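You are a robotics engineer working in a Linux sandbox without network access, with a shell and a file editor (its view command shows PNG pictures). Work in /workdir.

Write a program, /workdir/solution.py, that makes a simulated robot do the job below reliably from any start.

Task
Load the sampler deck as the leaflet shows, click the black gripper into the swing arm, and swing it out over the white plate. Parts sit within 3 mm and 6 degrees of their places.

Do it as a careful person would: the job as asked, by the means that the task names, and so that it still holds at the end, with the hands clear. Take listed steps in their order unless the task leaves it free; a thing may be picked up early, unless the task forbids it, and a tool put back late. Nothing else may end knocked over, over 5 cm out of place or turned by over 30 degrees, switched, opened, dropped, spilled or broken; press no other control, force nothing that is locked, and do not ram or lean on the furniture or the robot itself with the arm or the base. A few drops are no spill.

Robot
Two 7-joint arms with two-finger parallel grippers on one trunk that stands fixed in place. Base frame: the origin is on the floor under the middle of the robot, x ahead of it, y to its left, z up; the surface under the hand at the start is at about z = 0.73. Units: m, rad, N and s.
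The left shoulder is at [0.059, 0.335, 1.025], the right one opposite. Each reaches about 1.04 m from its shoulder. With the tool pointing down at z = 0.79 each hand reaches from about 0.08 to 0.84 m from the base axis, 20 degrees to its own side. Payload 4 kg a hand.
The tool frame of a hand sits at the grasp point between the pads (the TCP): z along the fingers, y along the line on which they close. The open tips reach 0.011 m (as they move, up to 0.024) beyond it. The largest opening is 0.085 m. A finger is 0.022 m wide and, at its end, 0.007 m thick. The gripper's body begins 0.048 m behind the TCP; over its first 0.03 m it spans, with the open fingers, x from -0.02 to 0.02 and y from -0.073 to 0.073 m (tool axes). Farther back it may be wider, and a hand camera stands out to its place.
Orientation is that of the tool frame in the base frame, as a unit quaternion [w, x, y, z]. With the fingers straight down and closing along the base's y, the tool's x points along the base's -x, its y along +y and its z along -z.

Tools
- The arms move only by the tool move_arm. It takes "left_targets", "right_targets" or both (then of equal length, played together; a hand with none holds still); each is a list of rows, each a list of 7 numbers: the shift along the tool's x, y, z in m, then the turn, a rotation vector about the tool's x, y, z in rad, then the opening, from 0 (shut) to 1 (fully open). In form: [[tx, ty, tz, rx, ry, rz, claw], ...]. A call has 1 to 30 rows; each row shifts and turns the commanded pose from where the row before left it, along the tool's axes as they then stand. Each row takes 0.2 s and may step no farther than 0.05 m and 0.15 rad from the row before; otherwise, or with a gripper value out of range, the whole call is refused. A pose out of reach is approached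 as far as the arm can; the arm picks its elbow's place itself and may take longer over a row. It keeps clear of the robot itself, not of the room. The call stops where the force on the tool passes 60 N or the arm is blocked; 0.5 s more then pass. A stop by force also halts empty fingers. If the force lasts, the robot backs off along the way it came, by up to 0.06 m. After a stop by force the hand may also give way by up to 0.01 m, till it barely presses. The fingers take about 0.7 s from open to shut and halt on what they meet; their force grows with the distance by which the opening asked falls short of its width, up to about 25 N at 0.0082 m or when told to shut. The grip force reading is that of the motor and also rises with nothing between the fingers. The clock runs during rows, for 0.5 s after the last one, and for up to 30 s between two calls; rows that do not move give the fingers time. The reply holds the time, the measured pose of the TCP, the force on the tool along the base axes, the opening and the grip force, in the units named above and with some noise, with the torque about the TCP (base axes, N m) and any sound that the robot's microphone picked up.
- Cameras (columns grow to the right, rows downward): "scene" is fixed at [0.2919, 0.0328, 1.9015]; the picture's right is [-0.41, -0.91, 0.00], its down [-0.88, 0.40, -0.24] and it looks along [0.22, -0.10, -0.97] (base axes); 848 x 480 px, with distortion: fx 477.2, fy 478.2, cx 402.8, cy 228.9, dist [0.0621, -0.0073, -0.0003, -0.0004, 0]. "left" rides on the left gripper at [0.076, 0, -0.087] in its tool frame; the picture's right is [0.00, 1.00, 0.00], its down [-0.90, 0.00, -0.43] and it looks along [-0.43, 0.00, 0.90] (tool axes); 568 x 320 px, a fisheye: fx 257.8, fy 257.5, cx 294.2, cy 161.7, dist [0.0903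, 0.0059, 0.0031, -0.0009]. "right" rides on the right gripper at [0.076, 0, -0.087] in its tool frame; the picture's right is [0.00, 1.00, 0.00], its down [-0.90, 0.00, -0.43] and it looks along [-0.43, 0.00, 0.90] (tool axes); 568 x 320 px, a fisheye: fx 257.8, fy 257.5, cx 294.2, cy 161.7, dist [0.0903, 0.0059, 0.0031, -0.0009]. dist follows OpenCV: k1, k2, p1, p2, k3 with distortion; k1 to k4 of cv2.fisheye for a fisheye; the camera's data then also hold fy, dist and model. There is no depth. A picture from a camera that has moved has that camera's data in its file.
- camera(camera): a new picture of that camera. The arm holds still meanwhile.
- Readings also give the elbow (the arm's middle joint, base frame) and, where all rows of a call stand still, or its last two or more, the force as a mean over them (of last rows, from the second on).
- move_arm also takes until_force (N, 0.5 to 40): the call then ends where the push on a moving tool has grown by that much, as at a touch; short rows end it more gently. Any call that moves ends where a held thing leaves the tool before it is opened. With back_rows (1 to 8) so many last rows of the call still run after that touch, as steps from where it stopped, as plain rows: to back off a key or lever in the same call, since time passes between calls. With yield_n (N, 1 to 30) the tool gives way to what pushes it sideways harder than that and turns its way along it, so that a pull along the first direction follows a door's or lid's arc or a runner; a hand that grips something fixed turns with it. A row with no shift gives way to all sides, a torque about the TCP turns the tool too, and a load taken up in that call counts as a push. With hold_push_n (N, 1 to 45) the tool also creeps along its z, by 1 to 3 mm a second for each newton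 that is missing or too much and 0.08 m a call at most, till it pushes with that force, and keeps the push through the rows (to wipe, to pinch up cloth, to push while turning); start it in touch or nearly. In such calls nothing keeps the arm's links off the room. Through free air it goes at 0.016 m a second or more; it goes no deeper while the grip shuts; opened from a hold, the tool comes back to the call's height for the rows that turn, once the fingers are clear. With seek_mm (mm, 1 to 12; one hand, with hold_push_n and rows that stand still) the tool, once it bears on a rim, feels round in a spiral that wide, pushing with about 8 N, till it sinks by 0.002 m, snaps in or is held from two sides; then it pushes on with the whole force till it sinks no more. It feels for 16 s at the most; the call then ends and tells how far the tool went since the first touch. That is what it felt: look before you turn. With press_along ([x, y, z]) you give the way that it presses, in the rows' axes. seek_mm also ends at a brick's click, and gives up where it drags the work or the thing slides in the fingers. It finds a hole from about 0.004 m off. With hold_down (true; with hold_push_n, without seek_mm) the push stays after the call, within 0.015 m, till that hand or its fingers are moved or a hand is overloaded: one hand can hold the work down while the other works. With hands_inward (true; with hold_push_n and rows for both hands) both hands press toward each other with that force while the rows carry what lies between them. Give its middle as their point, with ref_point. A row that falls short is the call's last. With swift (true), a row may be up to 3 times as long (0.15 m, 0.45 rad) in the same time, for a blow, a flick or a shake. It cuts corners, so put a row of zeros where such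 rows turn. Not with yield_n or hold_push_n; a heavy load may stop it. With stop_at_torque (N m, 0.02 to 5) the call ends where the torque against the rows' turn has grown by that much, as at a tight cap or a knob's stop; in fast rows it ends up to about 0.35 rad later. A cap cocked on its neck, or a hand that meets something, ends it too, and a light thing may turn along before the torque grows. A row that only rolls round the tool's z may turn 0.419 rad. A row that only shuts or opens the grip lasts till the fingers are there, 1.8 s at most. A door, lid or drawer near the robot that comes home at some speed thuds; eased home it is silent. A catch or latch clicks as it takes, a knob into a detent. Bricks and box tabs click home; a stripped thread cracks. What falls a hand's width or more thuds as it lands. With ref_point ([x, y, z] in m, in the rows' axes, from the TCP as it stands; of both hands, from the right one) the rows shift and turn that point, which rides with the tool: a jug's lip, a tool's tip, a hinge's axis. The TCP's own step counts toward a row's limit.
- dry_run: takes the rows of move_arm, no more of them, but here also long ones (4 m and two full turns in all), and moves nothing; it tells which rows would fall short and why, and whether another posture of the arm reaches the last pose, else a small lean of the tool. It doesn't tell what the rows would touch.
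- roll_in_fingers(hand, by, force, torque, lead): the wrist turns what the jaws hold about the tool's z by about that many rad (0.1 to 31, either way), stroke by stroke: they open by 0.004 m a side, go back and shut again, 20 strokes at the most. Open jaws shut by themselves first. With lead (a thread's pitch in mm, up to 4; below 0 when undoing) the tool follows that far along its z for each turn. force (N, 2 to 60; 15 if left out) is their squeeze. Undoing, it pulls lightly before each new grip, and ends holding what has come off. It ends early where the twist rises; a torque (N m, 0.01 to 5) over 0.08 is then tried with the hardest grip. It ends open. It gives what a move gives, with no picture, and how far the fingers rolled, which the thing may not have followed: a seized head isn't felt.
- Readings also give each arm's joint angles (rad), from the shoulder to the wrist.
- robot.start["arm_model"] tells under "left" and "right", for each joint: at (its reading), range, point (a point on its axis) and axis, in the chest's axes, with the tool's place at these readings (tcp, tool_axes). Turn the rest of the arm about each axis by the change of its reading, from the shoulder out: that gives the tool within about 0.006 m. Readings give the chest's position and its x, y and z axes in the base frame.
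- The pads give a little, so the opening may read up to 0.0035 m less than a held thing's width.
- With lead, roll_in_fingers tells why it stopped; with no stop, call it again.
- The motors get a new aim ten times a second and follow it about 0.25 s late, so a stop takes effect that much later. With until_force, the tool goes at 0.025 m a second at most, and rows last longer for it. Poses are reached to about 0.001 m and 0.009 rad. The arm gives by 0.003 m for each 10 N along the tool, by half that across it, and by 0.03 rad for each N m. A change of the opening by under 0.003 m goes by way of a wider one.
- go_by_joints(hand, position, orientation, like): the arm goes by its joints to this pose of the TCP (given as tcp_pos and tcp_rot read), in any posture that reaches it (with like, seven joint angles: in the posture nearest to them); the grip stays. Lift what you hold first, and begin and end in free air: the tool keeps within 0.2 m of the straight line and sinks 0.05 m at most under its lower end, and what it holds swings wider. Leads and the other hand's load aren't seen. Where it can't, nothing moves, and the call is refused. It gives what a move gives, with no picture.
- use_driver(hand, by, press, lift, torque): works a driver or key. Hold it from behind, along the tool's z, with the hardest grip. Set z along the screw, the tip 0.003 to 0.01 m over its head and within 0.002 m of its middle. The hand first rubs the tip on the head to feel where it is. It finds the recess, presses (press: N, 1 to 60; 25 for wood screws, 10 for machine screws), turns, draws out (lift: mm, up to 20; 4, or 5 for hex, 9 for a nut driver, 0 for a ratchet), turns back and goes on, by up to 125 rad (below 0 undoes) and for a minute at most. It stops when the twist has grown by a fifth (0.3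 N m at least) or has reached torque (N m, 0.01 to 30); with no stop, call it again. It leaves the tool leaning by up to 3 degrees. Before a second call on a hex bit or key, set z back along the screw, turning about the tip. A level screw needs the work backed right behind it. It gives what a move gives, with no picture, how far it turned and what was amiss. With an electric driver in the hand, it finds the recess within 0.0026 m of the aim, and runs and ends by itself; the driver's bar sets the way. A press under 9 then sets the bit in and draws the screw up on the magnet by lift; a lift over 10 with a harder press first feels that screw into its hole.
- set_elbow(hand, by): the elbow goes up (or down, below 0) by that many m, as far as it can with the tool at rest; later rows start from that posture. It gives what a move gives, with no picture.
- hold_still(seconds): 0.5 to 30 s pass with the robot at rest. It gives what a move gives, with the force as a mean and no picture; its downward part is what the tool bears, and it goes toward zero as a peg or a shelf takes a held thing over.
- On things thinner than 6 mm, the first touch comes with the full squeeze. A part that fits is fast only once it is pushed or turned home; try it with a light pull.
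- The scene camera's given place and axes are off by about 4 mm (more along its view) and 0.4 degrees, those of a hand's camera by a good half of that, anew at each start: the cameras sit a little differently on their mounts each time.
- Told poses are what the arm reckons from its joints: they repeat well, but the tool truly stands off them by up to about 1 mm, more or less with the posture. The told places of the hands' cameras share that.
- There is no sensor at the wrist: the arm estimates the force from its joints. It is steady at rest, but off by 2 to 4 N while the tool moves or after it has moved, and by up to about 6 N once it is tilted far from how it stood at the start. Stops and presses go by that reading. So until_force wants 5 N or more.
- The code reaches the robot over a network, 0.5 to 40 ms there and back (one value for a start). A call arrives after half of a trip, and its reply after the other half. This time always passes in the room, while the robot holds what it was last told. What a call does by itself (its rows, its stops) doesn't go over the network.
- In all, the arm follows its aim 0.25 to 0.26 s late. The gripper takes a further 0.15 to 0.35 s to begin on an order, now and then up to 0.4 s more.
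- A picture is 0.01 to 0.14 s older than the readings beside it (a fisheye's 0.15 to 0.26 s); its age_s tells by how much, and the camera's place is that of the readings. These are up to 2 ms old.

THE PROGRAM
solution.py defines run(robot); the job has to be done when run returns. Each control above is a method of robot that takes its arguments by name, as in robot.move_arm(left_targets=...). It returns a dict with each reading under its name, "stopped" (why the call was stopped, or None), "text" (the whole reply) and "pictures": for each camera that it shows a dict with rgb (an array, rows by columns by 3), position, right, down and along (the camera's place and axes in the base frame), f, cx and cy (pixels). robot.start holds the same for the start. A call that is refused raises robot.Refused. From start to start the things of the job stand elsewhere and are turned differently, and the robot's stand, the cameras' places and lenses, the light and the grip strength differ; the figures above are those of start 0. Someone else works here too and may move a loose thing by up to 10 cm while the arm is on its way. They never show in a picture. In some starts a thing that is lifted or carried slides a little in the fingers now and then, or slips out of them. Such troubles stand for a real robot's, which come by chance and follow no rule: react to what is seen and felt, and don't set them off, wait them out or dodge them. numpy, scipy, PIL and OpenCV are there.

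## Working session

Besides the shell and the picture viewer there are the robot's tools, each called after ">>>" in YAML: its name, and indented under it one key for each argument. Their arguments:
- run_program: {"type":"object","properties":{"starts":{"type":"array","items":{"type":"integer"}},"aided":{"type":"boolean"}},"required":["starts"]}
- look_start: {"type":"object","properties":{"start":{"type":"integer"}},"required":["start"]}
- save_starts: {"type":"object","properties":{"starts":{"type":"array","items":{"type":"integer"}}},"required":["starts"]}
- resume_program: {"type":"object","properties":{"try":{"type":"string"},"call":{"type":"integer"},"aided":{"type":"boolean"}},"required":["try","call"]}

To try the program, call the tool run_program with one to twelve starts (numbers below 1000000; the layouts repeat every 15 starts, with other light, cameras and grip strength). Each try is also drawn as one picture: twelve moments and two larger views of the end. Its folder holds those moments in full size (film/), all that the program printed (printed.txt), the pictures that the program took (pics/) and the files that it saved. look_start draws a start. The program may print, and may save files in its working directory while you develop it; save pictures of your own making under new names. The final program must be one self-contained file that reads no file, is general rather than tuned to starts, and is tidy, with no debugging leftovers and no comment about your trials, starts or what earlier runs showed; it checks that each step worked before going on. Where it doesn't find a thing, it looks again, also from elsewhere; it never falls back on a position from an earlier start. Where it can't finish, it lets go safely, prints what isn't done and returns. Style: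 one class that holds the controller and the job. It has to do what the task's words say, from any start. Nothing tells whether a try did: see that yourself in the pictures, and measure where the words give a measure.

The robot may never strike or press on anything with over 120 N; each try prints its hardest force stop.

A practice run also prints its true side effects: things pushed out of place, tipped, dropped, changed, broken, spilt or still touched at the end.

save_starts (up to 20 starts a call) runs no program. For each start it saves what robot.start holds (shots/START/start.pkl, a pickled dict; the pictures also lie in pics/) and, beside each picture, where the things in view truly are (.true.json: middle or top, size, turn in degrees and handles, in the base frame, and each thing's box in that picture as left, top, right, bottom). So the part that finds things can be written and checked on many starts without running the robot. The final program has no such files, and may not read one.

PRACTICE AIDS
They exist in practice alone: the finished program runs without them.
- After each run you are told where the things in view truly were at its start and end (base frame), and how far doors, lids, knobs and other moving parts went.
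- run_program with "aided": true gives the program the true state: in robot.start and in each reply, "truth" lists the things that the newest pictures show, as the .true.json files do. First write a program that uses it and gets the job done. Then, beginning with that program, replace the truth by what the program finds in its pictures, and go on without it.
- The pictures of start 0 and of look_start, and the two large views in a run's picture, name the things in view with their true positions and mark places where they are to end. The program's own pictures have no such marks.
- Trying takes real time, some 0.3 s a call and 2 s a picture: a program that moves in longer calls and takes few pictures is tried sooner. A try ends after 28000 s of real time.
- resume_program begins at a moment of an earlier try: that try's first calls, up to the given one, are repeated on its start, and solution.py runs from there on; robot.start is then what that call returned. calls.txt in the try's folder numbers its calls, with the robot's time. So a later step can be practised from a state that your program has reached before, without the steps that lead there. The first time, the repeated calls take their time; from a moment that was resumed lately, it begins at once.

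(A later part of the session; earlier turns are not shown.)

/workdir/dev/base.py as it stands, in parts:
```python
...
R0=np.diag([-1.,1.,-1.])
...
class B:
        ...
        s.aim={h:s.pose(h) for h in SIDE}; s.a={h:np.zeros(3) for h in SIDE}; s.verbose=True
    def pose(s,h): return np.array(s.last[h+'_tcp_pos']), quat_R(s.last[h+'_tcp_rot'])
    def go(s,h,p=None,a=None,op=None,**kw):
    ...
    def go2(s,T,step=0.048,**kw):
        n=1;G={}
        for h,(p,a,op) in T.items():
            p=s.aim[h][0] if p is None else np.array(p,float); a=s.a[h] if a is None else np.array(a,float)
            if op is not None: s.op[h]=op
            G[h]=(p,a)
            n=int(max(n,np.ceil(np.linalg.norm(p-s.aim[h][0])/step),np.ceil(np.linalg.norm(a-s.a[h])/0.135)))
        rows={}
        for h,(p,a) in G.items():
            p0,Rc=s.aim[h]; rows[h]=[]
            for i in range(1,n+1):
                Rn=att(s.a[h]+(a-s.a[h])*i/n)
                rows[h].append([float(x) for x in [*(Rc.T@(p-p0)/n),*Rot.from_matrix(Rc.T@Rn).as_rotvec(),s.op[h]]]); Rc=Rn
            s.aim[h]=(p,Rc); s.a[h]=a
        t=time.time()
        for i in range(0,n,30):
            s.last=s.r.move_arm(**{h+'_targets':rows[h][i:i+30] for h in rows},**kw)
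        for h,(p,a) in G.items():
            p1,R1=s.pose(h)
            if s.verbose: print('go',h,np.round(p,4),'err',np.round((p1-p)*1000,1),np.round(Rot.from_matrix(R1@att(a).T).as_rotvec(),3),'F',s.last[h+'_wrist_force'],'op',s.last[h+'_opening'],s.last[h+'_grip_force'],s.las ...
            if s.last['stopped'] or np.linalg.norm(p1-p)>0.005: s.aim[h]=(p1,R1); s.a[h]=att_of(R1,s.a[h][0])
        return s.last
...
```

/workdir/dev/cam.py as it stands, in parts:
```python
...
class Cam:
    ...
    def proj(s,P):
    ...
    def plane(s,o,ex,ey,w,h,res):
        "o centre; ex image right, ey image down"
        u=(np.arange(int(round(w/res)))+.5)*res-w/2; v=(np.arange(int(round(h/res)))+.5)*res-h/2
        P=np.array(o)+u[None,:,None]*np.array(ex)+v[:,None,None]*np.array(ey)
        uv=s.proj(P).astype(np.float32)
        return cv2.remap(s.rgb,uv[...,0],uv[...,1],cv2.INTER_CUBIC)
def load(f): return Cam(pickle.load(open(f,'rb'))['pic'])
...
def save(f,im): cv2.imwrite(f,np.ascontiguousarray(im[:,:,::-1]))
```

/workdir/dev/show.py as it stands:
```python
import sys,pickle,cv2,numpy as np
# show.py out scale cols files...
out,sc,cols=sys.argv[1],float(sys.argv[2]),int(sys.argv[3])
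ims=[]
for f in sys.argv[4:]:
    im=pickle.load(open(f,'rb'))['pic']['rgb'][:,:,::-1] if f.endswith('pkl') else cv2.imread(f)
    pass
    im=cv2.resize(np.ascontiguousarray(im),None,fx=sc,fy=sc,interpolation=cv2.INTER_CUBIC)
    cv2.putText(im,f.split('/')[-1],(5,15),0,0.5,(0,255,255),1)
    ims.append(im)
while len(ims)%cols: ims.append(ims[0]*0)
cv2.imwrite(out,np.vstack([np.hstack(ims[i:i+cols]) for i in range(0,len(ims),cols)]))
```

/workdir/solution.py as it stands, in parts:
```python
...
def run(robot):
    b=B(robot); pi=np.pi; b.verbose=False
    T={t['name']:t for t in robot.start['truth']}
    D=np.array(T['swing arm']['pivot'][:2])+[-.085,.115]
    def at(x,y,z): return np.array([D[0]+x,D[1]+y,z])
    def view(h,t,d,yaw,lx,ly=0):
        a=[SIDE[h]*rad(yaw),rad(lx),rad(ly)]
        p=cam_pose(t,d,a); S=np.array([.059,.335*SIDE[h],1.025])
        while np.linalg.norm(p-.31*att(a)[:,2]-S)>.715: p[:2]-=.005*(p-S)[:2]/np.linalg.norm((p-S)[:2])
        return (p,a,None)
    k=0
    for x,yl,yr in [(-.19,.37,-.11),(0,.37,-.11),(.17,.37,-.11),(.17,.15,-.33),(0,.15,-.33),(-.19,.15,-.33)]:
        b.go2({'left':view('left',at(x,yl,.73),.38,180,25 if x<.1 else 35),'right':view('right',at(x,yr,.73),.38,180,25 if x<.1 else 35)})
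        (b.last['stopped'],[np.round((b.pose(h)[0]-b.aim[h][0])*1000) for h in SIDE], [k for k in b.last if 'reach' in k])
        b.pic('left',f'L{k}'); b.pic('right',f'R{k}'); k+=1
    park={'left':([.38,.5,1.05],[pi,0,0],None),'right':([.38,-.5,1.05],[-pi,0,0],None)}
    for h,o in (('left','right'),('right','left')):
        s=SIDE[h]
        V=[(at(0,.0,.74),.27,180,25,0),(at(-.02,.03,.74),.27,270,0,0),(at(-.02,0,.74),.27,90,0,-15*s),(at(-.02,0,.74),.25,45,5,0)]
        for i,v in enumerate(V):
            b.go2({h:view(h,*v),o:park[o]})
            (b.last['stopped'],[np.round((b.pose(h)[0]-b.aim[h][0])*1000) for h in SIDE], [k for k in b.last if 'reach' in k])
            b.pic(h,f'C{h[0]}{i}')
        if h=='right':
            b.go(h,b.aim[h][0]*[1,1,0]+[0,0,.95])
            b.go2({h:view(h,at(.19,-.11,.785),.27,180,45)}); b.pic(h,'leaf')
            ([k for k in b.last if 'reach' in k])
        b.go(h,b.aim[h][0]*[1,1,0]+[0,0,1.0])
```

```bash
cd /workdir; mkdir -p data; ln -sfn ../runs/006_start0 data/0; for s in 1 2 3 4 5 6 7; do ln -sfn ../runs/007_start$s data/$s; done; for s in 8 9 10 11 12 13 14; do ln -sfn ../runs/008_start$s data/$s; done
python3 - <<'E'
import sys; sys.path.insert(0,'dev')
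from cam import *
ims=[]
for s in range(15):
    T={}
    for n in ['leaf','R2','L3']:
        T.update({t['name']:t for t in pickle.load(open(f'data/{s}/{n}.pkl','rb'))['truth']})
    L=T['deck leaflet']; D=np.array(T['swing arm']['pivot'][:2])+[-.085,.115]
    print(s,(np.array(L['centre'][:2])-D).round(3),L['yaw'],end='; ')
    a=np.radians(L['yaw']); ex=np.array([np.cos(a),np.sin(a),0]); back=np.array([-np.sin(a),np.cos(a),0])
    t=np.radians(32); up=back*np.sin(t)+np.array([0,0,np.cos(t)])
    o=np.array(L['centre'])-back*0.0965+[0,0,-.133]
    im=load(f'data/{s}/leaf.pkl').plane(o+up*.06+ex*.135,ex,-up,.18,.13,.0005); cv2.putText(im,str(s),(5,250),0,.6,(255,0,0),2); ims.append(im)
save('v/a.png',np.vstack([np.hstack(ims[i:i+5]) for i in range(0,15,5)]))
E
```

```text
0 [ 0.251 -0.039] -90.0; 1 [ 0.278 -0.012] -90.0; 2 [ 0.274 -0.008] -90.0; 3 [ 0.274 -0.008] -90.0; 4 [ 0.277 -0.018] -90.0; 5 [ 0.288 -0.025] -94.0; 6 [ 0.255 -0.1  ] -97.0; 7 [ 0.286 -0.026] -93.0; 8 [ 0.274 -0.008] -90.0; 9 [ 0.274 -0.033] -92.0; 10 [ 0.274 -0.008] -90.0; 11 [ 0.281 -0.05 ] -87.0; 12 [ 0.299 -0.059] -91.0; 13 [ 0.279 -0.018] -85.0; 14 [ 0.281 -0.02 ] -91.0; 
```

View /workdir/v/a.png

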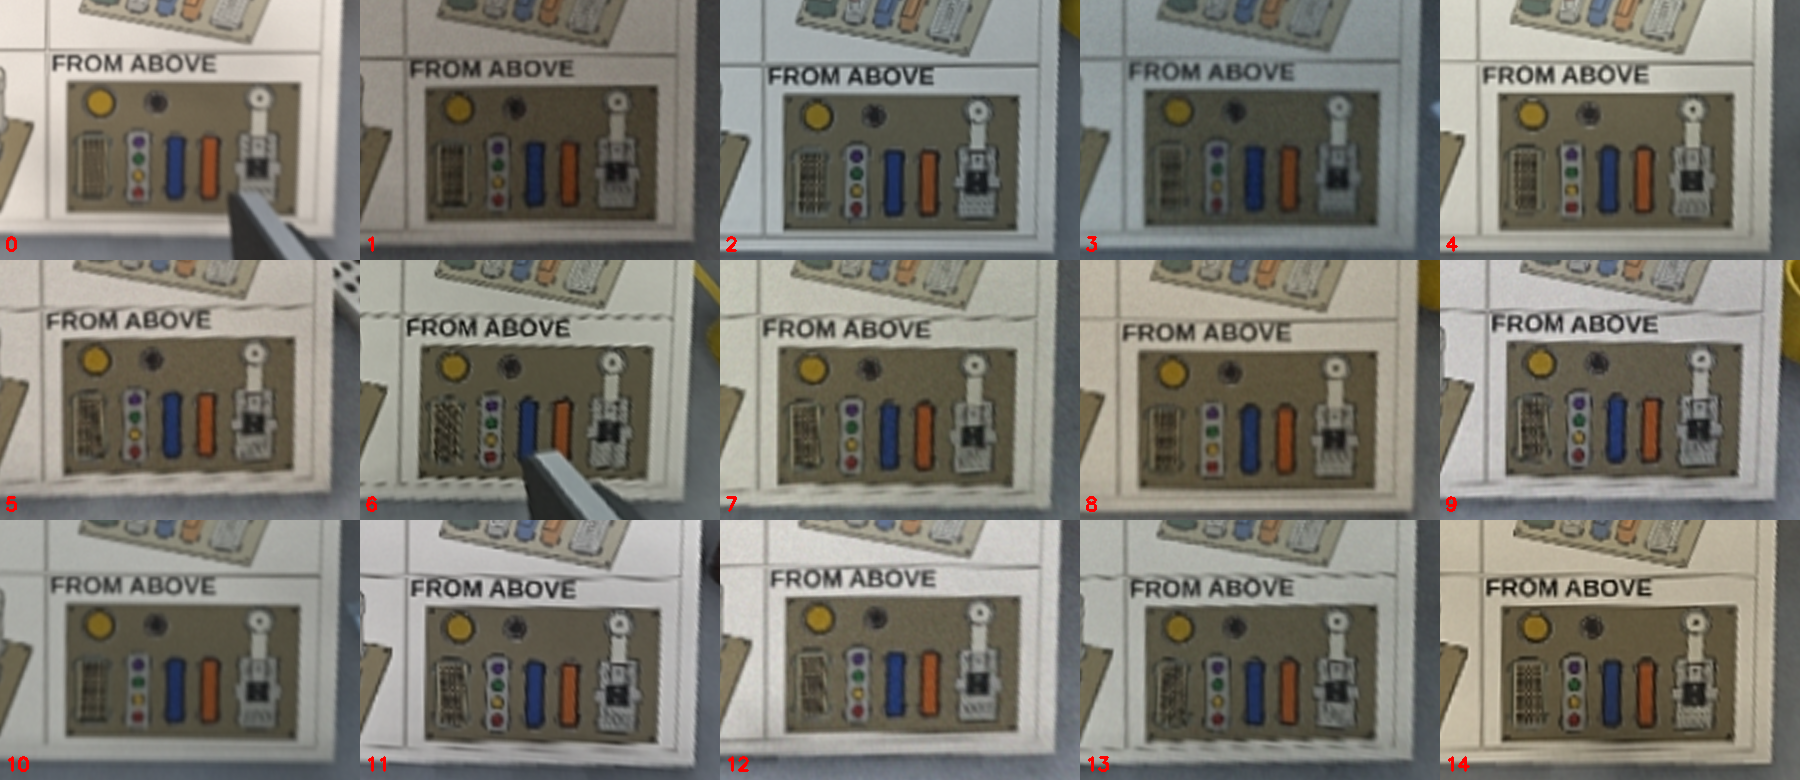

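```bash
cd /workdir
python3 - <<'E'
import sys; sys.path.insert(0,'dev')
from cam import *
def crop(f,P,w=60,h=40,sc=7):
    c=load(f); u,v=c.proj(P); M=np.float32([[sc,0,-(u-w/2)*sc],[0,sc,-(v-h/2)*sc]])
    im=cv2.warpAffine(c.rgb,M,(w*sc,h*sc),flags=cv2.INTER_CUBIC)
    return im[::-1,::-1] if '004' in f else im
R='runs/004_start0/'
a=[crop(R+'c1.pkl',[.645,-.19,.742],90,60,5),crop(R+'s3.pkl',[.645,-.13,.742],90,60,5),crop(R+'t1.pkl',[.69,.06,.742],90,60,5),crop(R+'t1.pkl',[.55,.06,.742],90,60,5),
crop(R+'g0.pkl',[.48,-.185,.805],90,60,5),crop(R+'g2.pkl',[.463,-.205,.745],120,80,3.75 and 4)[:300,:450],crop(R+'s2.pkl',[.705,-.24,.85],90,60,5),crop(R+'c1.pkl',[.66,-.315,.74],150,100,3),
crop(R+'t3.pkl',[.837,.199,.77],150,100,3),crop(R+'v0.pkl',[.72,-.433,.765],150,100,3),crop(R+'p0.pkl',[.46,-.44,.74],150,100,3),crop(R+'b0.pkl',[.40,-.05,.745],150,100,3)]
save('v/a.png',np.vstack([np.hstack(a[i:i+4]) for i in (0,4,8)]))
E
```

```text
(no output)
```

View /workdir/v/a.png

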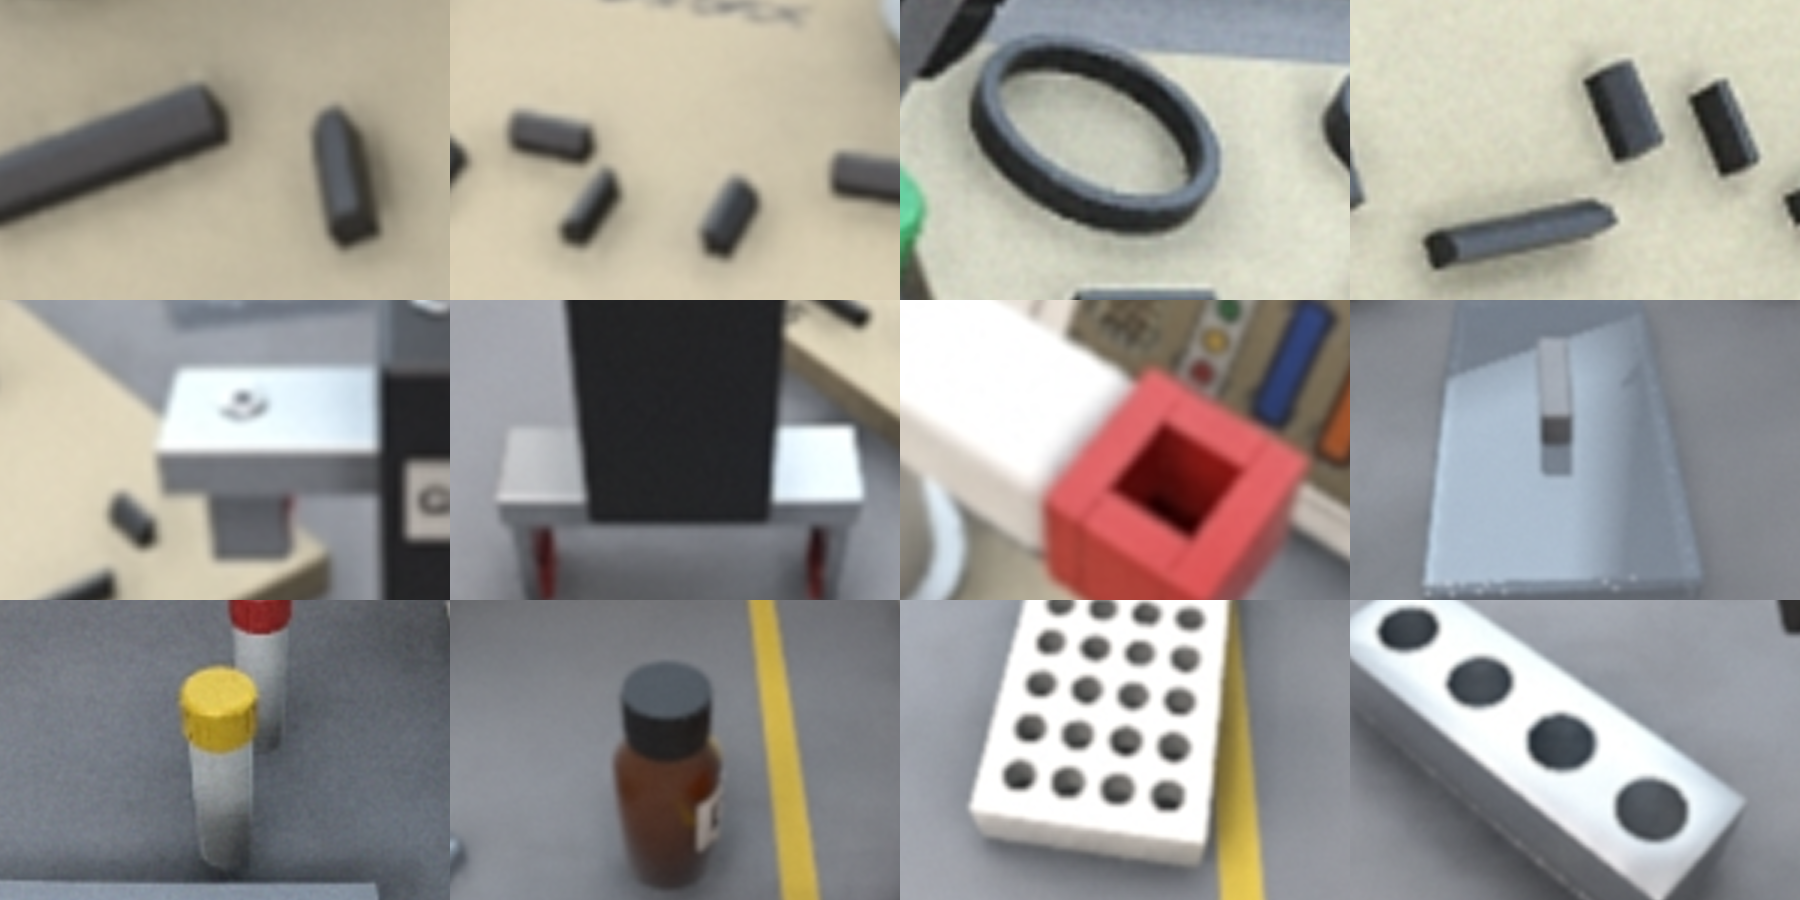

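```bash
cd /workdir; mkdir -p src; cat > src/10_geom.py <<'E'
# ---------------------------------------------------------------- geometry

def unit(v):
    return v / (np.linalg.norm(v, axis=-1, keepdims=True) + 1e-12)


def frame(position=(0, 0, 0), rotation=(0, 0, 0)):
    """A 4 x 4 pose from a position and a rotation vector or matrix."""
    pose = np.eye(4)
    rotation = np.asarray(rotation, float)
    pose[:3, :3] = rotation if rotation.ndim == 2 else Rotation.from_rotvec(rotation).as_matrix()
    pose[:3, 3] = position
    return pose


def flat(x, y, z=0.0, yaw=0.0):
    return frame((x, y, z), (0, 0, yaw))


def moved(pose, shift):
    return frame(pose[:3, 3] + shift, pose[:3, :3])


def apply(pose, points):
    return np.asarray(points, float) @ pose[:3, :3].T + pose[:3, 3]


def heading(pose):
    return np.arctan2(pose[1, 0], pose[0, 0])


def wrap(angle, period=2 * np.pi):
    return (angle + period / 2) % period - period / 2


def rectangle(dx, dy, x=0.0, y=0.0):
    return np.array([[1, -1], [1, 1], [-1, 1], [-1, -1]]) * (dx / 2, dy / 2) + (x, y)


def circle(diameter, x=0.0, y=0.0, corners=24):
    angle = np.arange(corners) * 2 * np.pi / corners
    radius = diameter / (1 + np.cos(np.pi / corners))
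    return radius * np.c_[np.cos(angle), np.sin(angle)] + (x, y)


def sample_edges(start, end, face_a, face_b, crease, inner, tone):
    """Points along edges; a row holds point, tangent, both faces' normals, a point inside, crease, tone."""
    rows = []
    for a, b, fa, fb, sharp in zip(start, end, face_a, face_b, crease):
        count = max(1, int(np.linalg.norm(b - a) / 0.0037))
        for t in (np.arange(count) + 0.5) / count:
            rows.append([*(a + t * (b - a)), *unit(b - a), *fa, *fb, *inner, sharp, tone])
    return np.array(rows)


def prism(outline, low, high, pose=np.eye(4), tone=0, creases=True):
    """A convex solid over a counterclockwise outline; tone 1: darker than its ground, -1: brighter."""
    count = len(outline)
    bottom, top = (apply(pose, np.c_[outline, np.full(count, z)]) for z in (low, high))
    up = np.tile(pose[:3, 2], (count, 1))
    walls = unit(np.cross(np.roll(top, -1, 0) - top, up))
    before = np.roll(walls, 1, 0)
    corners = np.r_[bottom, top]
    edges = sample_edges(np.r_[bottom, top, bottom], np.r_[np.roll(bottom, -1, 0), np.roll(top, -1, 0), top],
                         np.r_[walls, walls, walls], np.r_[-up, up, before],
                         np.r_[np.ones(2 * count), (walls * before).sum(1) < 0.8] * creases, corners.mean(0), tone)
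    normals = np.r_[walls, up[:1], -up[:1]]
    planes = np.c_[normals, -(normals * np.r_[top, top[:1], bottom[:1]]).sum(1)]
    return Record(edges=edges, planes=planes, corners=corners)


def mark(outline, height, pose=np.eye(4), tone=0):
    """A figure on a face: a hole, a screw head, the inside of a rim."""
    line = apply(pose, np.c_[outline, np.full(len(outline), height)])
    up = np.tile(pose[:3, 2], (len(line), 1))
    edges = sample_edges(line, np.roll(line, -1, 0), up, up, np.ones(len(line)), line.mean(0), tone)
    return Record(edges=edges, planes=None, corners=line)


def shape(*pieces):
    """Solids and marks joined to one rigid thing."""
    solids = [piece for piece in pieces if piece.planes is not None]
    return Record(edges=np.concatenate([piece.edges for piece in pieces]),
                  solids=[piece for piece in solids if np.ptp(piece.corners, axis=0).min() > 0.0065],
                  corners=np.concatenate([piece.corners for piece in solids or pieces]))


def hidden(points, eye, solids, skin=0.0004):
    """Which of the points lie behind one of the solids as seen from the eye."""
    result = np.zeros(len(points), bool)
    for solid in solids:
        depth = points @ solid.planes[:, :3].T + solid.planes[:, 3] + skin
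        rate = (eye - points) @ solid.planes[:, :3].T
        cross = -depth / np.where(np.abs(rate) < 1e-9, 1e-9, rate)
        enter = np.where(rate < 0, cross, 0).max(1).clip(0)
        leave = np.where(rate >= 0, cross, 1).min(1).clip(None, 1)
        result |= enter < leave
    return result


E
cat > src/30_vision.py <<'E'
# ---------------------------------------------------------------- pictures

def make_view(picture, hand=None, tool=None, opening=OPEN):
    """A picture with its camera; told is the camera's pose as reported, pose the one after calibration."""
    u, _, v = np.linalg.svd(np.c_[picture["right"], picture["down"], picture["along"]])
    told = frame(picture["position"], u @ v)
    view = Record(hand=hand, tool=tool, told=told, pose=told, fisheye=picture["model"] == "fisheye",
                  focal=np.array([picture["f"], picture["fy"]]), centre=np.array([picture["cx"], picture["cy"]]),
                  dist=np.array(picture["dist"], float), rgb=np.asarray(picture["rgb"], np.uint8))
    view.image = cv2.GaussianBlur(view.rgb.astype(np.float32), (0, 0), 0.6)
    blind = (cv2.blur(view.rgb.max(2), (5, 5)) < 3).astype(np.uint8)
    if hand:
        for piece in finger_outlines(opening):
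            pixels = project(view, apply(tool, piece)).round().astype(np.int32)
            cv2.fillConvexPoly(blind, cv2.convexHull(pixels), 1)
    blind[[0, -1]] = 1
    blind[:, [0, -1]] = 1
    view.clear = cv2.dilate(blind, np.ones((7, 7), np.uint8)) == 0
    return view


def project(view, points, pose=None):
    pose = view.pose if pose is None else pose
    q = (np.asarray(points, float) - pose[:3, 3]) @ pose[:3, :3]
    radius = np.hypot(q[..., 0], q[..., 1]) + 1e-12
    angle = np.minimum(np.arctan2(radius, q[..., 2]), 1.5)
    k = view.dist
    if view.fisheye:
        s = angle * angle
        bent = angle * (1 + s * (k[0] + s * (k[1] + s * (k[2] + s * k[3]))))
    else:
        slope = np.minimum(np.tan(angle), 1.6)
        bent = slope * (1 + slope ** 2 * (k[0] + slope ** 2 * k[1]))
    return q[..., :2] * (bent / radius)[..., None] * view.focal + view.centre


def in_sight(view, pixels):
    height, width = view.clear.shape
    column = np.clip(pixels[..., 0].round(), 0, width - 1).astype(int)
    row = np.clip(pixels[..., 1].round(), 0, height - 1).astype(int)
    return view.clear[row, column]


def lookup(image, pixels):
    """The image's values at sub-pixel places, given as rows of places."""
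    pixels = pixels.astype(np.float32)
    return cv2.remap(image, pixels[..., 0], pixels[..., 1], cv2.INTER_LINEAR, borderMode=cv2.BORDER_REPLICATE)


def unobstructed(view, points, others):
    """Which points no other thing hides; others are pairs of a shape and its pose."""
    free = np.ones(len(points), bool)
    if not len(points):
        return free
    eye, middle = view.pose[:3, 3], points.mean(0)
    spread = np.linalg.norm(points - middle, axis=1).max()
    for other, pose in others:
        corners = apply(pose, other.corners)
        offset = corners.mean(0) - middle
        along = unit(eye - middle)
        aside = np.linalg.norm(offset - along * max(offset @ along, 0))
        if aside < spread + np.linalg.norm(np.ptp(corners, axis=0)) / 2:
            back = inverse(pose)
            free &= ~hidden(apply(back, points), apply(back, eye), other.solids, -0.001)
    return free


def match_edges(view, model, pose, reach, others=()):
    """For each visible point on the model's edges, the picture's edge within reach pixels across it."""
    eye = apply(inverse(pose), view.pose[:3, 3])
    rows = model.edges
    sight = unit(eye - rows[:, :3])
    front_a, front_b = (rows[:, 6:9] * sight).sum(1) > 0, (rows[:, 9:12] * sight).sum(1) > 0
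    index = np.flatnonzero(np.where(rows[:, 15] > 0, front_a | front_b, front_a ^ front_b))
    index = index[in_sight(view, project(view, apply(pose, rows[index, :3])))]
    index = index[~hidden(rows[index, :3], eye, model.solids)]
    index = index[unobstructed(view, apply(pose, rows[index, :3]), others)]
    if len(index) < 4:
        return None
    rows = rows[index]
    pixels = project(view, apply(pose, rows[:, :3]))
    along = unit(project(view, apply(pose, rows[:, :3] + 1e-3 * rows[:, 3:6])) - pixels)
    across = along[:, ::-1] * (1, -1)
    across *= np.where(((project(view, apply(pose, rows[:, 12:15])) - pixels) * across).sum(1) > 0, -1, 1)[:, None]
    steps = np.arange(-int(2 * reach) - 2, int(2 * reach) + 3) / 2
    line = pixels[:, None] + steps[:, None] * across[:, None]
    profile = sum(lookup(view.image, line + shift * along[:, None]) for shift in (-1, 0, 1)) / 3
    slope = (profile[:, 2:] - profile[:, :-2]) / (profile[:, 1:-1].mean(2, keepdims=True) + 60) * 180
    strength = np.linalg.norm(slope, axis=2) * (slope.sum(2) * rows[:, 16:17] >= 0)
    before, here, after = strength[:, :-2], strength[:, 1:-1], strength[:, 2:]
    steps = steps[2:-2]
    merit = np.sqrt(here) * (here >= before) * (here > after) * np.exp(-(steps / reach) ** 2)
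    each, best = np.arange(len(rows)), merit.argmax(1)
    before, here, after = before[each, best], here[each, best], after[each, best]
    offset = steps[best] + 0.25 * np.clip((after - before) / (2 * here - before - after + 1e-6), -1, 1)
    weight = np.clip((here - 3) / 12, 0, 1) * (merit[each, best] > 0)
    return Record(view=view, index=index, points=rows[:, :3], across=across, offset=offset, weight=weight,
                  target=pixels + offset[:, None] * across)


def edge_errors(match, pose, camera=None):
    return ((project(match.view, apply(pose, match.points), camera) - match.target) * match.across).sum(1)


def robust_solve(errors, weight, start, sigma, scale, rounds=3):
    """Least squares that discounts errors over scale pixels; sigma is each unknown's prior spread about 0."""
    x = start.copy()
    for _ in range(rounds):
        error = errors(x)
        slopes = np.array([(errors(x + 1e-5 * step) - error) / 1e-5 for step in np.eye(len(x))]).T
        trust = weight / (1 + (error / scale) ** 2) ** 2 / PIXEL_NOISE ** 2
        normal = slopes.T @ (slopes * trust[:, None]) + np.diag(sigma ** -2.0)
        x -= np.linalg.solve(normal, slopes.T @ (trust * error) + x / sigma ** 2)
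    return x, np.linalg.inv(normal)


def fit_pose(views, model, pose, freedom, reaches=(6, 4, 2.5, 1.5), others=(), axes=None):
    """Moves a model till its edges lie on the pictures' edges.

    freedom is how far it may be off along and about each of the axes (0: held); these are the base's
    axes through the model's origin unless given. The result tells the share of edges that agree.
    """
    axes = frame(pose[:3, 3]) if axes is None else axes
    local = inverse(axes) @ pose
    sigma = np.array(freedom, float)
    free = sigma > 0

    def posed(x):
        full = np.zeros(6)
        full[free] = x
        return axes @ frame(full[:3], full[3:]) @ local

    def errors(x):
        trial = posed(x)
        return np.concatenate([edge_errors(match, trial) for match in matches])

    x = np.zeros(free.sum())
    for reach in reaches:
        matches = [m for m in (match_edges(view, model, posed(x), reach, others) for view in views) if m]
        if not matches:
            return Record(pose=pose, agreement=0.0, count=0)
        weight = np.concatenate([match.weight for match in matches])
        x, _ = robust_solve(errors, weight, x, sigma[free], 0.6 * reach)
    return Record(pose=posed(x), agreement=float(np.mean(weight * np.exp(-(errors(x) / 0.9) ** 2))), count=len(weight))


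E
cat > src/00_head.py <<'E'
from types import SimpleNamespace as Record

import cv2
import numpy as np
from numpy.linalg import inv as inverse
from scipy.spatial.transform import Rotation

TABLE = 0.730
OPEN = 0.085
PIXEL_NOISE = 1.0


E
cat > src/20_models.py <<'E'
def tip_reach(opening):
    """How far the finger tips stand beyond the TCP at an opening."""
    return np.sqrt(0.057 ** 2 - (opening / 2 - 0.0045) ** 2) - 0.0322


def finger_outlines(opening):
    """Corner points of the convex pieces of the gripper, in the tool frame."""
    inner, tip = opening / 2, tip_reach(opening)
    sections = [(0.012, [(inner, tip), (inner + 0.008, tip), (inner, tip - 0.039), (inner + 0.008, tip - 0.039)]),
                (0.009, [(inner + 0.007, tip - 0.002), (inner + 0.015, tip - 0.008), (inner + 0.015, tip - 0.04),
                         (inner + 0.007, tip - 0.04)]),
                (0.020, [(inner + 0.002, tip - 0.040), (inner + 0.012, tip - 0.037), (0.022, -0.085), (0.004, -0.08)]),
                (0.015, [(inner + 0.01, tip - 0.04), (inner + 0.033, tip - 0.044), (0.07, -0.085), (0.02, -0.085)])]
    pieces = [np.array([(x, side * y, z) for y, z in outline for x in (-half, half)])
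              for half, outline in sections for side in (-1, 1)]
    return pieces + [np.array([(x, y, z) for x in (-0.02, 0.02) for y in (-0.04, 0.04) for z in (-0.062, -0.085)])]


E
cat > dev/lib.py <<'E'
import sys,pickle,glob,json,os,time
exec(''.join(open(f).read() for f in sorted(glob.glob('/workdir/src/*.py'))))
np.set_printoptions(precision=4,suppress=True,linewidth=160)
def tool_of(r,h):
    q=r[h+'_tcp_rot']; return frame(r[h+'_tcp_pos'],Rotation.from_quat([*q[1:],q[0]]).as_matrix())
def loadv(f):
    d=pickle.load(open(f,'rb')); r=d['r']; p=d['pic']
    h=min(['left','right'],key=lambda h:np.linalg.norm(np.array(r[h+'_tcp_pos'])-p['position']))
    v=make_view(p,h,tool_of(r,h),r[h+'_opening']); v.truth={t['name']:t for t in d.get('truth') or []}; v.name=os.path.basename(f)[:-4]
    return v
def save(f,im): cv2.imwrite(f,np.ascontiguousarray(im[:,:,::-1]))
def overlay(v,items,sc=4,box=None,reach=2,size=None,mask=False):
    ms=[m for m in (match_edges(v,s,T,reach) for s,T in items) if m]
    uv=np.concatenate([m.target-m.offset[:,None]*m.across for m in ms]) if ms else np.array([[284,160.]])
    if size:
        c=(uv.min(0)+uv.max(0))/2; sc=min(size/(np.ptp(uv,axis=0).max()+16),10); o=c-size/sc/2; wh=(size,size)
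    else: o=np.zeros(2); wh=(int(v.rgb.shape[1]*sc),int(v.rgb.shape[0]*sc))
    rgb=v.rgb.copy()
    if mask: rgb[~v.clear,0]=200
    im=cv2.warpAffine(rgb,np.float32([[sc,0,-o[0]*sc],[0,sc,-o[1]*sc]]),wh,flags=cv2.INTER_CUBIC)
    for m in ms:
        p=m.target-m.offset[:,None]*m.across
        for a,w,of in zip(p,m.weight,m.offset):
            cv2.circle(im,tuple(((a-o)*sc*16).astype(int)),18,(0,255,0) if w>.3 and abs(of)<.8 else (255,0,255),-1,cv2.LINE_AA,4)
    cv2.putText(im,getattr(v,'name',''),(3,14),0,.5,(255,255,0),1)
    return im
def tile(ims,cols):
    ims=list(ims)
    while len(ims)%cols: ims.append(ims[0]*0)
    return np.vstack([np.hstack(ims[i:i+cols]) for i in range(0,len(ims),cols)])
def rectify(v,T,w,h,res):
    u=(np.arange(int(round(w/res)))+.5)*res-w/2; t=h/2-(np.arange(int(round(h/res)))+.5)*res
    P=apply(T,np.stack([*np.meshgrid(u,t),np.zeros((len(t),len(u)))],-1)); uv=project(v,P).astype(np.float32)
    return cv2.remap(v.rgb,uv[...,0],uv[...,1],cv2.INTER_CUBIC)
def grid(im,res,step=0.01):
    im=im.copy(); h,w=im.shape[:2]; ov=im.copy()
    for i in range(-80,81):
        c=(255,0,255) if i%5==0 else (0,255,255)
        x=int(round(w/2+i*step/res-.5)); y=int(round(h/2+i*step/res-.5))
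        cv2.line(ov,(x,0),(x,h),c,1); cv2.line(ov,(0,y),(w,y),c,1)
    return cv2.addWeighted(im,0.7,ov,0.3,0)
E
cat > dev/fitdeck.py <<'E'
from lib import *
P0=dict(top=.008,y1=.137,y2=.067,y3=.011,y4=-.042,y5=-.115,sx=-.028,gap=.0015,th=.004,hh=.005,hs=.003,ch=.002,sl=.014,inset=.012,ef=.6,
 cx=.075,cy=.127,vx=.075,vy=.042,co=.055,ci=.047,vo=.039,vi=.031,rh=.007,W=.35,L=.21,bx=0.,by=0.)
SZ=[(.1,.05),(.112,.034),(.1,.028),(.1,.028),(.108,.054)]
def deck(p):
    p=Record(**p); z=p.top; pcs=[prism(rectangle(p.L,p.W,p.bx,p.by),0,z)]
    prof=np.array([(0,0),(p.th,0),(p.th,p.hh),(p.ch,p.hh),(0,p.hs)])
    for (l,w),y in zip(SZ,[p.y1,p.y2,p.y3,p.y4,p.y5]):
        for s in (1,-1):
            for x,yy,yaw,n in [(s*(l/2+p.gap),0,np.pi*(s<0),w*p.ef),(l/2-p.inset,s*(w/2+p.gap),s*np.pi/2,p.sl),(-l/2+p.inset,s*(w/2+p.gap),s*np.pi/2,p.sl)]:
                pcs.append(prism(prof,-n/2,n/2,flat(p.sx+x,y+yy,z,yaw)@frame(rotation=(np.pi/2,0,0)),tone=1,creases=False))
    for x,y,o,i in [(p.cx,p.cy,p.co,p.ci),(p.vx,p.vy,p.vo,p.vi)]:
        pcs.append(prism(circle(o,x,y),z,z+p.rh,tone=1,creases=False))
    pcs.append(prism(circle(.032,.085,-.115),z,.14,creases=False))
    return shape(*pcs)
def bundle(groups,make,P0,free,pose_free,iters=(5,3,2,1.5,1.5,1.5),mount=True,ps=.003,others=None):
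    """groups: list of dict(views,pose). fits params + per-group pose + per (group,hand) mount"""
    P=dict(P0)
    for reach in iters:
        S=make(P); SD=[]
        for k in free:
            for e in (1e-5,-1e-5):
                Sk=make({**P,k:P[k]+e})
                if len(Sk.edges)==len(S.edges): break
            SD.append((Sk.edges[:,:3]-S.edges[:,:3])/e)
        H=np.eye(len(free))/ps**2*0.01; g=np.zeros(len(free)); back=[]; allr=[]
        for G in groups:
            G.setdefault('m',{'left':np.zeros(6),'right':np.zeros(6)})
            JA=[];JB=[];E=[];W=[]
            for v in G['views']:
                if mount: m=G['m'][v.hand]; v.pose=v.told@frame(m[:3],m[3:])
                M=match_edges(v,S,G['pose'],reach)
                if not M: continue
                e=edge_errors(M,G['pose']); pts=M.points; A=[]
                for d in SD:
                    M.points=pts+1e-5*d[M.index]; A.append((edge_errors(M,G['pose'])-e)/1e-5)
                M.points=pts; Bm=np.zeros((len(e),18))
                for i in pose_free:
                    d=np.eye(6)[i]*1e-5; Bm[:,i]=(edge_errors(M,G['pose']@frame(d[:3],d[3:]))-e)/1e-5
                if mount:
                    for i in range(6):
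                        d=np.eye(6)[i]*1e-5; Bm[:,6+6*(v.hand=='right')+i]=(edge_errors(M,G['pose'],v.pose@frame(d[:3],d[3:]))-e)/1e-5
                JA.append(np.array(A).reshape(len(free),len(e)).T);JB.append(Bm);E.append(e);W.append(M.weight/(1+(e/(.6*reach))**2)**2); allr.append(e[M.weight>.5])
            A,Bm,e,w=map(np.concatenate,(JA,JB,E,W))
            pr=np.r_[np.ones(6),[1/.0025**2]*3,[1/.004**2]*3,[1/.0025**2]*3,[1/.004**2]*3]; x0=np.r_[np.zeros(6),G['m']['left'],G['m']['right']]
            BB=np.linalg.inv(Bm.T@(Bm*w[:,None])+np.diag(pr)); BA=Bm.T@(A*w[:,None]); Be=Bm.T@(w*e)+pr*x0
            H+=A.T@(A*w[:,None])-BA.T@BB@BA; g+=A.T@(w*e)-BA.T@BB@Be; back.append((BB,BA,Be))
        dp=-np.linalg.solve(H,g) if free else np.zeros(0)
        for k,d in zip(free,dp): P[k]+=d
        for G,(BB,BA,Be) in zip(groups,back):
            d=-BB@(Be+BA@dp); G['pose']=G['pose']@frame(d[:3],d[3:6]); G['m']['left']+=d[6:12]; G['m']['right']+=d[12:]
        r=np.concatenate(allr)
    print('rms',np.sqrt(np.mean(np.minimum(r**2,1))).round(3),len(r),{k:round(P[k]*1000,2) for k in free})
    return P
def group(s,names):
    V=[loadv(f'/workdir/data/{s}/{n}.pkl') for n in names]
    T={}
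    for v in V: T.update(v.truth)
    return dict(s=s,views=V,pose=flat(*(np.array(T['swing arm']['pivot'][:2])+[-.085,.115]),TABLE),truth=T)
if __name__=='__main__':
    N=[f'C{h}{i}' for h in 'lr' for i in range(4)]+['L4','R1','L5','R0','R4','L1']
    G=[group(s,N) for s in range(15)]
    for h in ('left','right'): pass
    P=bundle(G,deck,P0,[],[0,1],(6,4,3))
    free=[k for k in P0 if k not in('bx','by','ci','vi','ef','ch','hs')]
    P=bundle(G,deck,P,free,[0,1],(3,2,2,1.5,1.5))
    for g in G: print(g['s'],g['pose'][:3,3],g['m']['left']*1000,g['m']['right']*1000)
    pickle.dump({g['s']:(g['pose'],g['m']) for g in G},open('/workdir/dev/mounts.pkl','wb'))
    g=G[0]; v=loadv('/workdir/runs/004_start0/d2.pkl'); m=g['m']['right']; v.pose=v.told@frame(m[:3],m[3:])
    save('/workdir/v/a.png',overlay(v,[(deck(P),g['pose'])],3,mask=True))
E
cd dev; time python3 fitdeck.py
```

```text
Traceback (most recent call last):
  File "/workdir/dev/fitdeck.py", line 62, in <module>
    G=[group(s,N) for s in range(15)]
       ~~~~~^^^^^
  File "/workdir/dev/fitdeck.py", line 56, in group
    V=[loadv(f'/workdir/data/{s}/{n}.pkl') for n in names]
       ~~~~~^^^^^^^^^^^^^^^^^^^^^^^^^^^^^^
  File "/workdir/dev/lib.py", line 8, in loadv
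    h=min(['left','right'],key=lambda h:np.linalg.norm(np.array(r[h+'_tcp_pos'])-p['position']))
  File "/workdir/dev/lib.py", line 8, in <lambda>
    h=min(['left','right'],key=lambda h:np.linalg.norm(np.array(r[h+'_tcp_pos'])-p['position']))
                                                                ~^^^^^^^^^^^^^^
KeyError: 'left_tcp_pos'

real	0m0.487s
user	0m0.454s
sys	0m0.102s
```

View /workdir/v/a.png

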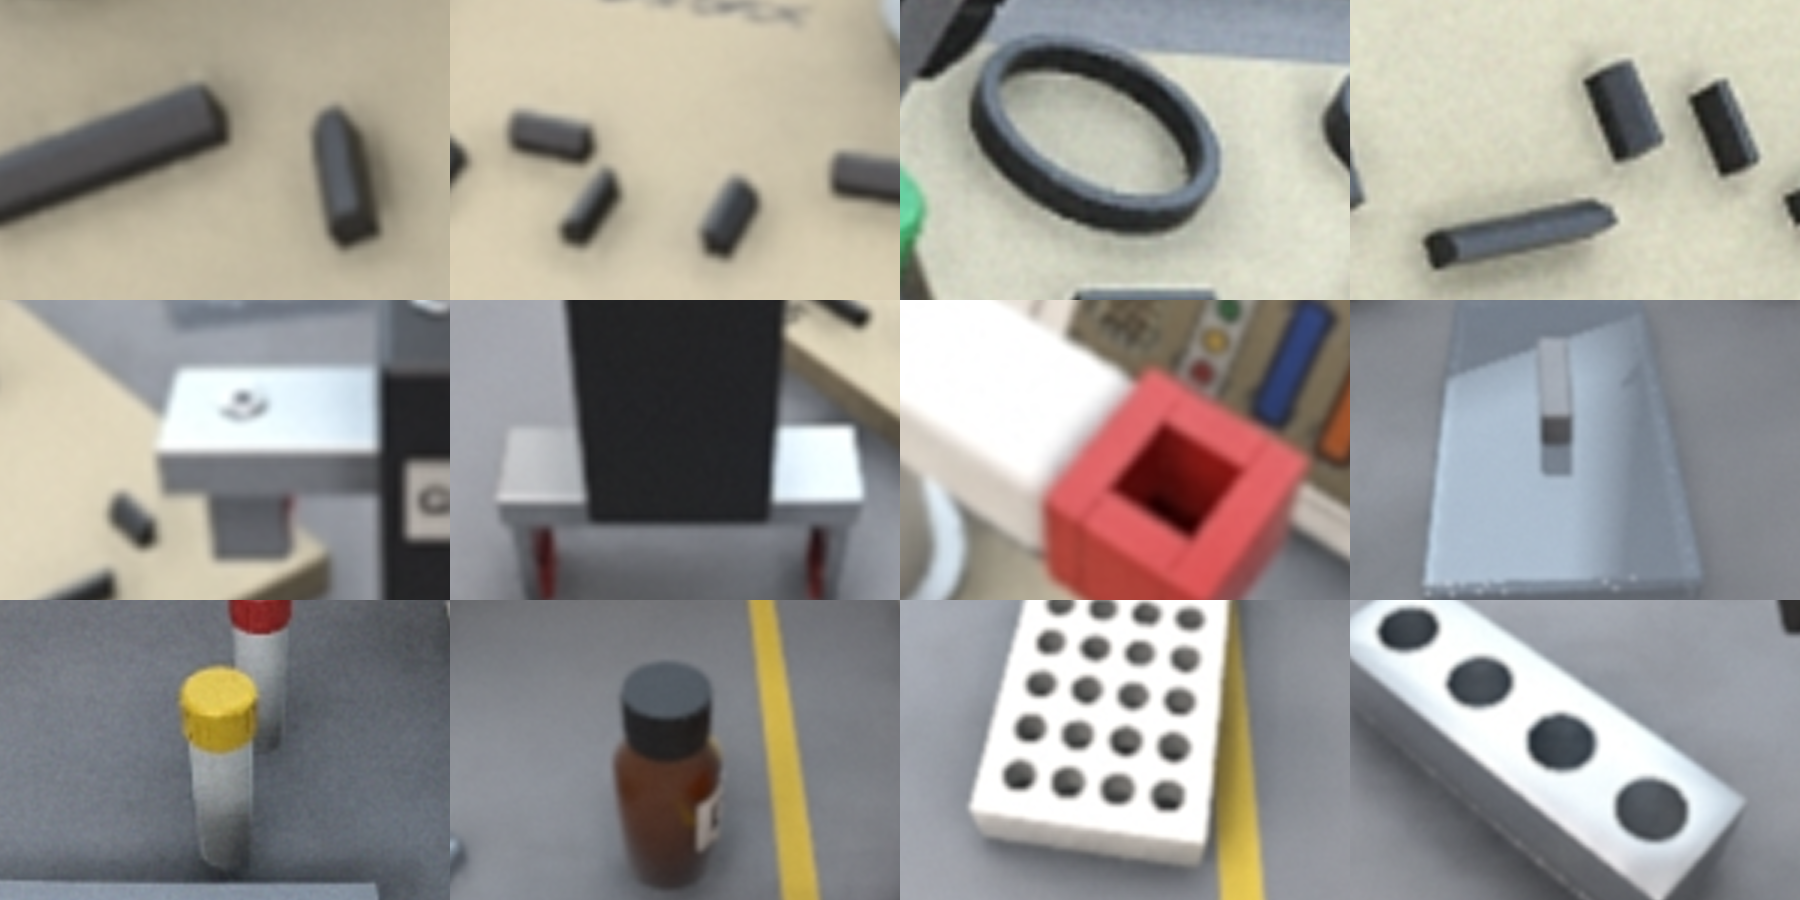

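```bash
cd /workdir/dev; python3 - <<'E'
from lib import *
for s in range(0,15,2):
    d=pickle.load(open(f'/workdir/shots/{s}/start.pkl','rb'))
    for h in ('left','right'):
        v=make_view(d['pictures'][h]); M=inverse(tool_of(d,h))@v.told
        print(s,h,M[:3,3],Rotation.from_matrix(M[:3,:3]).as_rotvec(),v.focal,v.centre,v.dist,v.rgb.shape)
print(pickle.load(open('/workdir/data/1/L0.pkl','rb'))['r'].keys())
E
```

```text
0 left [ 0.076  -0.0003 -0.0866] [-0.3475 -0.3501  1.5429] [257.8 257.5] [294.2 161.7] [ 0.0903  0.0059  0.0031 -0.0009] (320, 568, 3)
0 right [ 0.0757 -0.0002 -0.0863] [-0.3476 -0.349   1.5424] [257.8 257.5] [294.2 161.7] [ 0.0903  0.0059  0.0031 -0.0009] (320, 568, 3)
2 left [ 0.0762  0.0002 -0.0868] [-0.3477 -0.3485  1.5433] [257.8 257.5] [294.2 161.7] [ 0.0903  0.0059  0.0031 -0.0009] (320, 568, 3)
2 right [ 0.0759  0.     -0.0856] [-0.3478 -0.3484  1.5437] [257.8 257.5] [294.2 161.7] [ 0.0903  0.0059  0.0031 -0.0009] (320, 568, 3)
4 left [ 0.0758 -0.0001 -0.087 ] [-0.3479 -0.3463  1.5415] [257.8 257.5] [294.2 161.7] [ 0.0903  0.0059  0.0031 -0.0009] (320, 568, 3)
4 right [ 0.0758 -0.     -0.0862] [-0.3478 -0.3468  1.5409] [257.8 257.5] [294.2 161.7] [ 0.0903  0.0059  0.0031 -0.0009] (320, 568, 3)
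6 left [ 0.0753 -0.0002 -0.087 ] [-0.3482 -0.3501  1.542 ] [257.8 257.5] [294.2 161.7] [ 0.0903  0.0059  0.0031 -0.0009] (320, 568, 3)
6 right [ 0.0757 -0.0002 -0.0857] [-0.3489 -0.3501  1.5422] [257.8 257.5] [294.2 161.7] [ 0.0903  0.0059  0.0031 -0.0009] (320, 568, 3)
8 left [ 0.076   0.0005 -0.0868] [-0.3496 -0.3472  1.5423] [257.8 257.5] [294.2 161.7] [ 0.0903  0.0059  0.0031 -0.0009] (320, 568, 3)
8 right [ 0.0758  0.0001 -0.0858] [-0.3496 -0.3463  1.5425] [257.8 257.5] [294.2 161.7] [ 0.0903  0.0059  0.0031 -0.0009] (320, 568, 3)
10 left [ 0.0754 -0.0003 -0.0872] [-0.3498 -0.3478  1.5432] [257.8 257.5] [294.2 161.7] [ 0.0903  0.0059  0.0031 -0.0009] (320, 568, 3)
10 right [ 0.0757  0.     -0.0854] [-0.3496 -0.3497  1.5441] [257.8 257.5] [294.2 161.7] [ 0.0903  0.0059  0.0031 -0.0009] (320, 568, 3)
12 left [ 0.076   0.0004 -0.087 ] [-0.3474 -0.3474  1.544 ] [257.8 257.5] [294.2 161.7] [ 0.0903  0.0059  0.0031 -0.0009] (320, 568, 3)
12 right [ 0.0761  0.0003 -0.0854] [-0.3487 -0.3485  1.5424] [257.8 257.5] [294.2 161.7] [ 0.0903  0.0059  0.0031 -0.0009] (320, 568, 3)
14 left [ 0.0757 -0.0005 -0.0868] [-0.3495 -0.3473  1.5441] [257.8 257.5] [294.2 161.7] [ 0.0903  0.0059  0.0031 -0.0009] (320, 568, 3)
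14 right [ 0.0752 -0.0004 -0.0859] [-0.3482 -0.347   1.5431] [257.8 257.5] [294.2 161.7] [ 0.0903  0.0059  0.0031 -0.0009] (320, 568, 3)
dict_keys(['stopped', 'text', 'taken', 'truth'])
```

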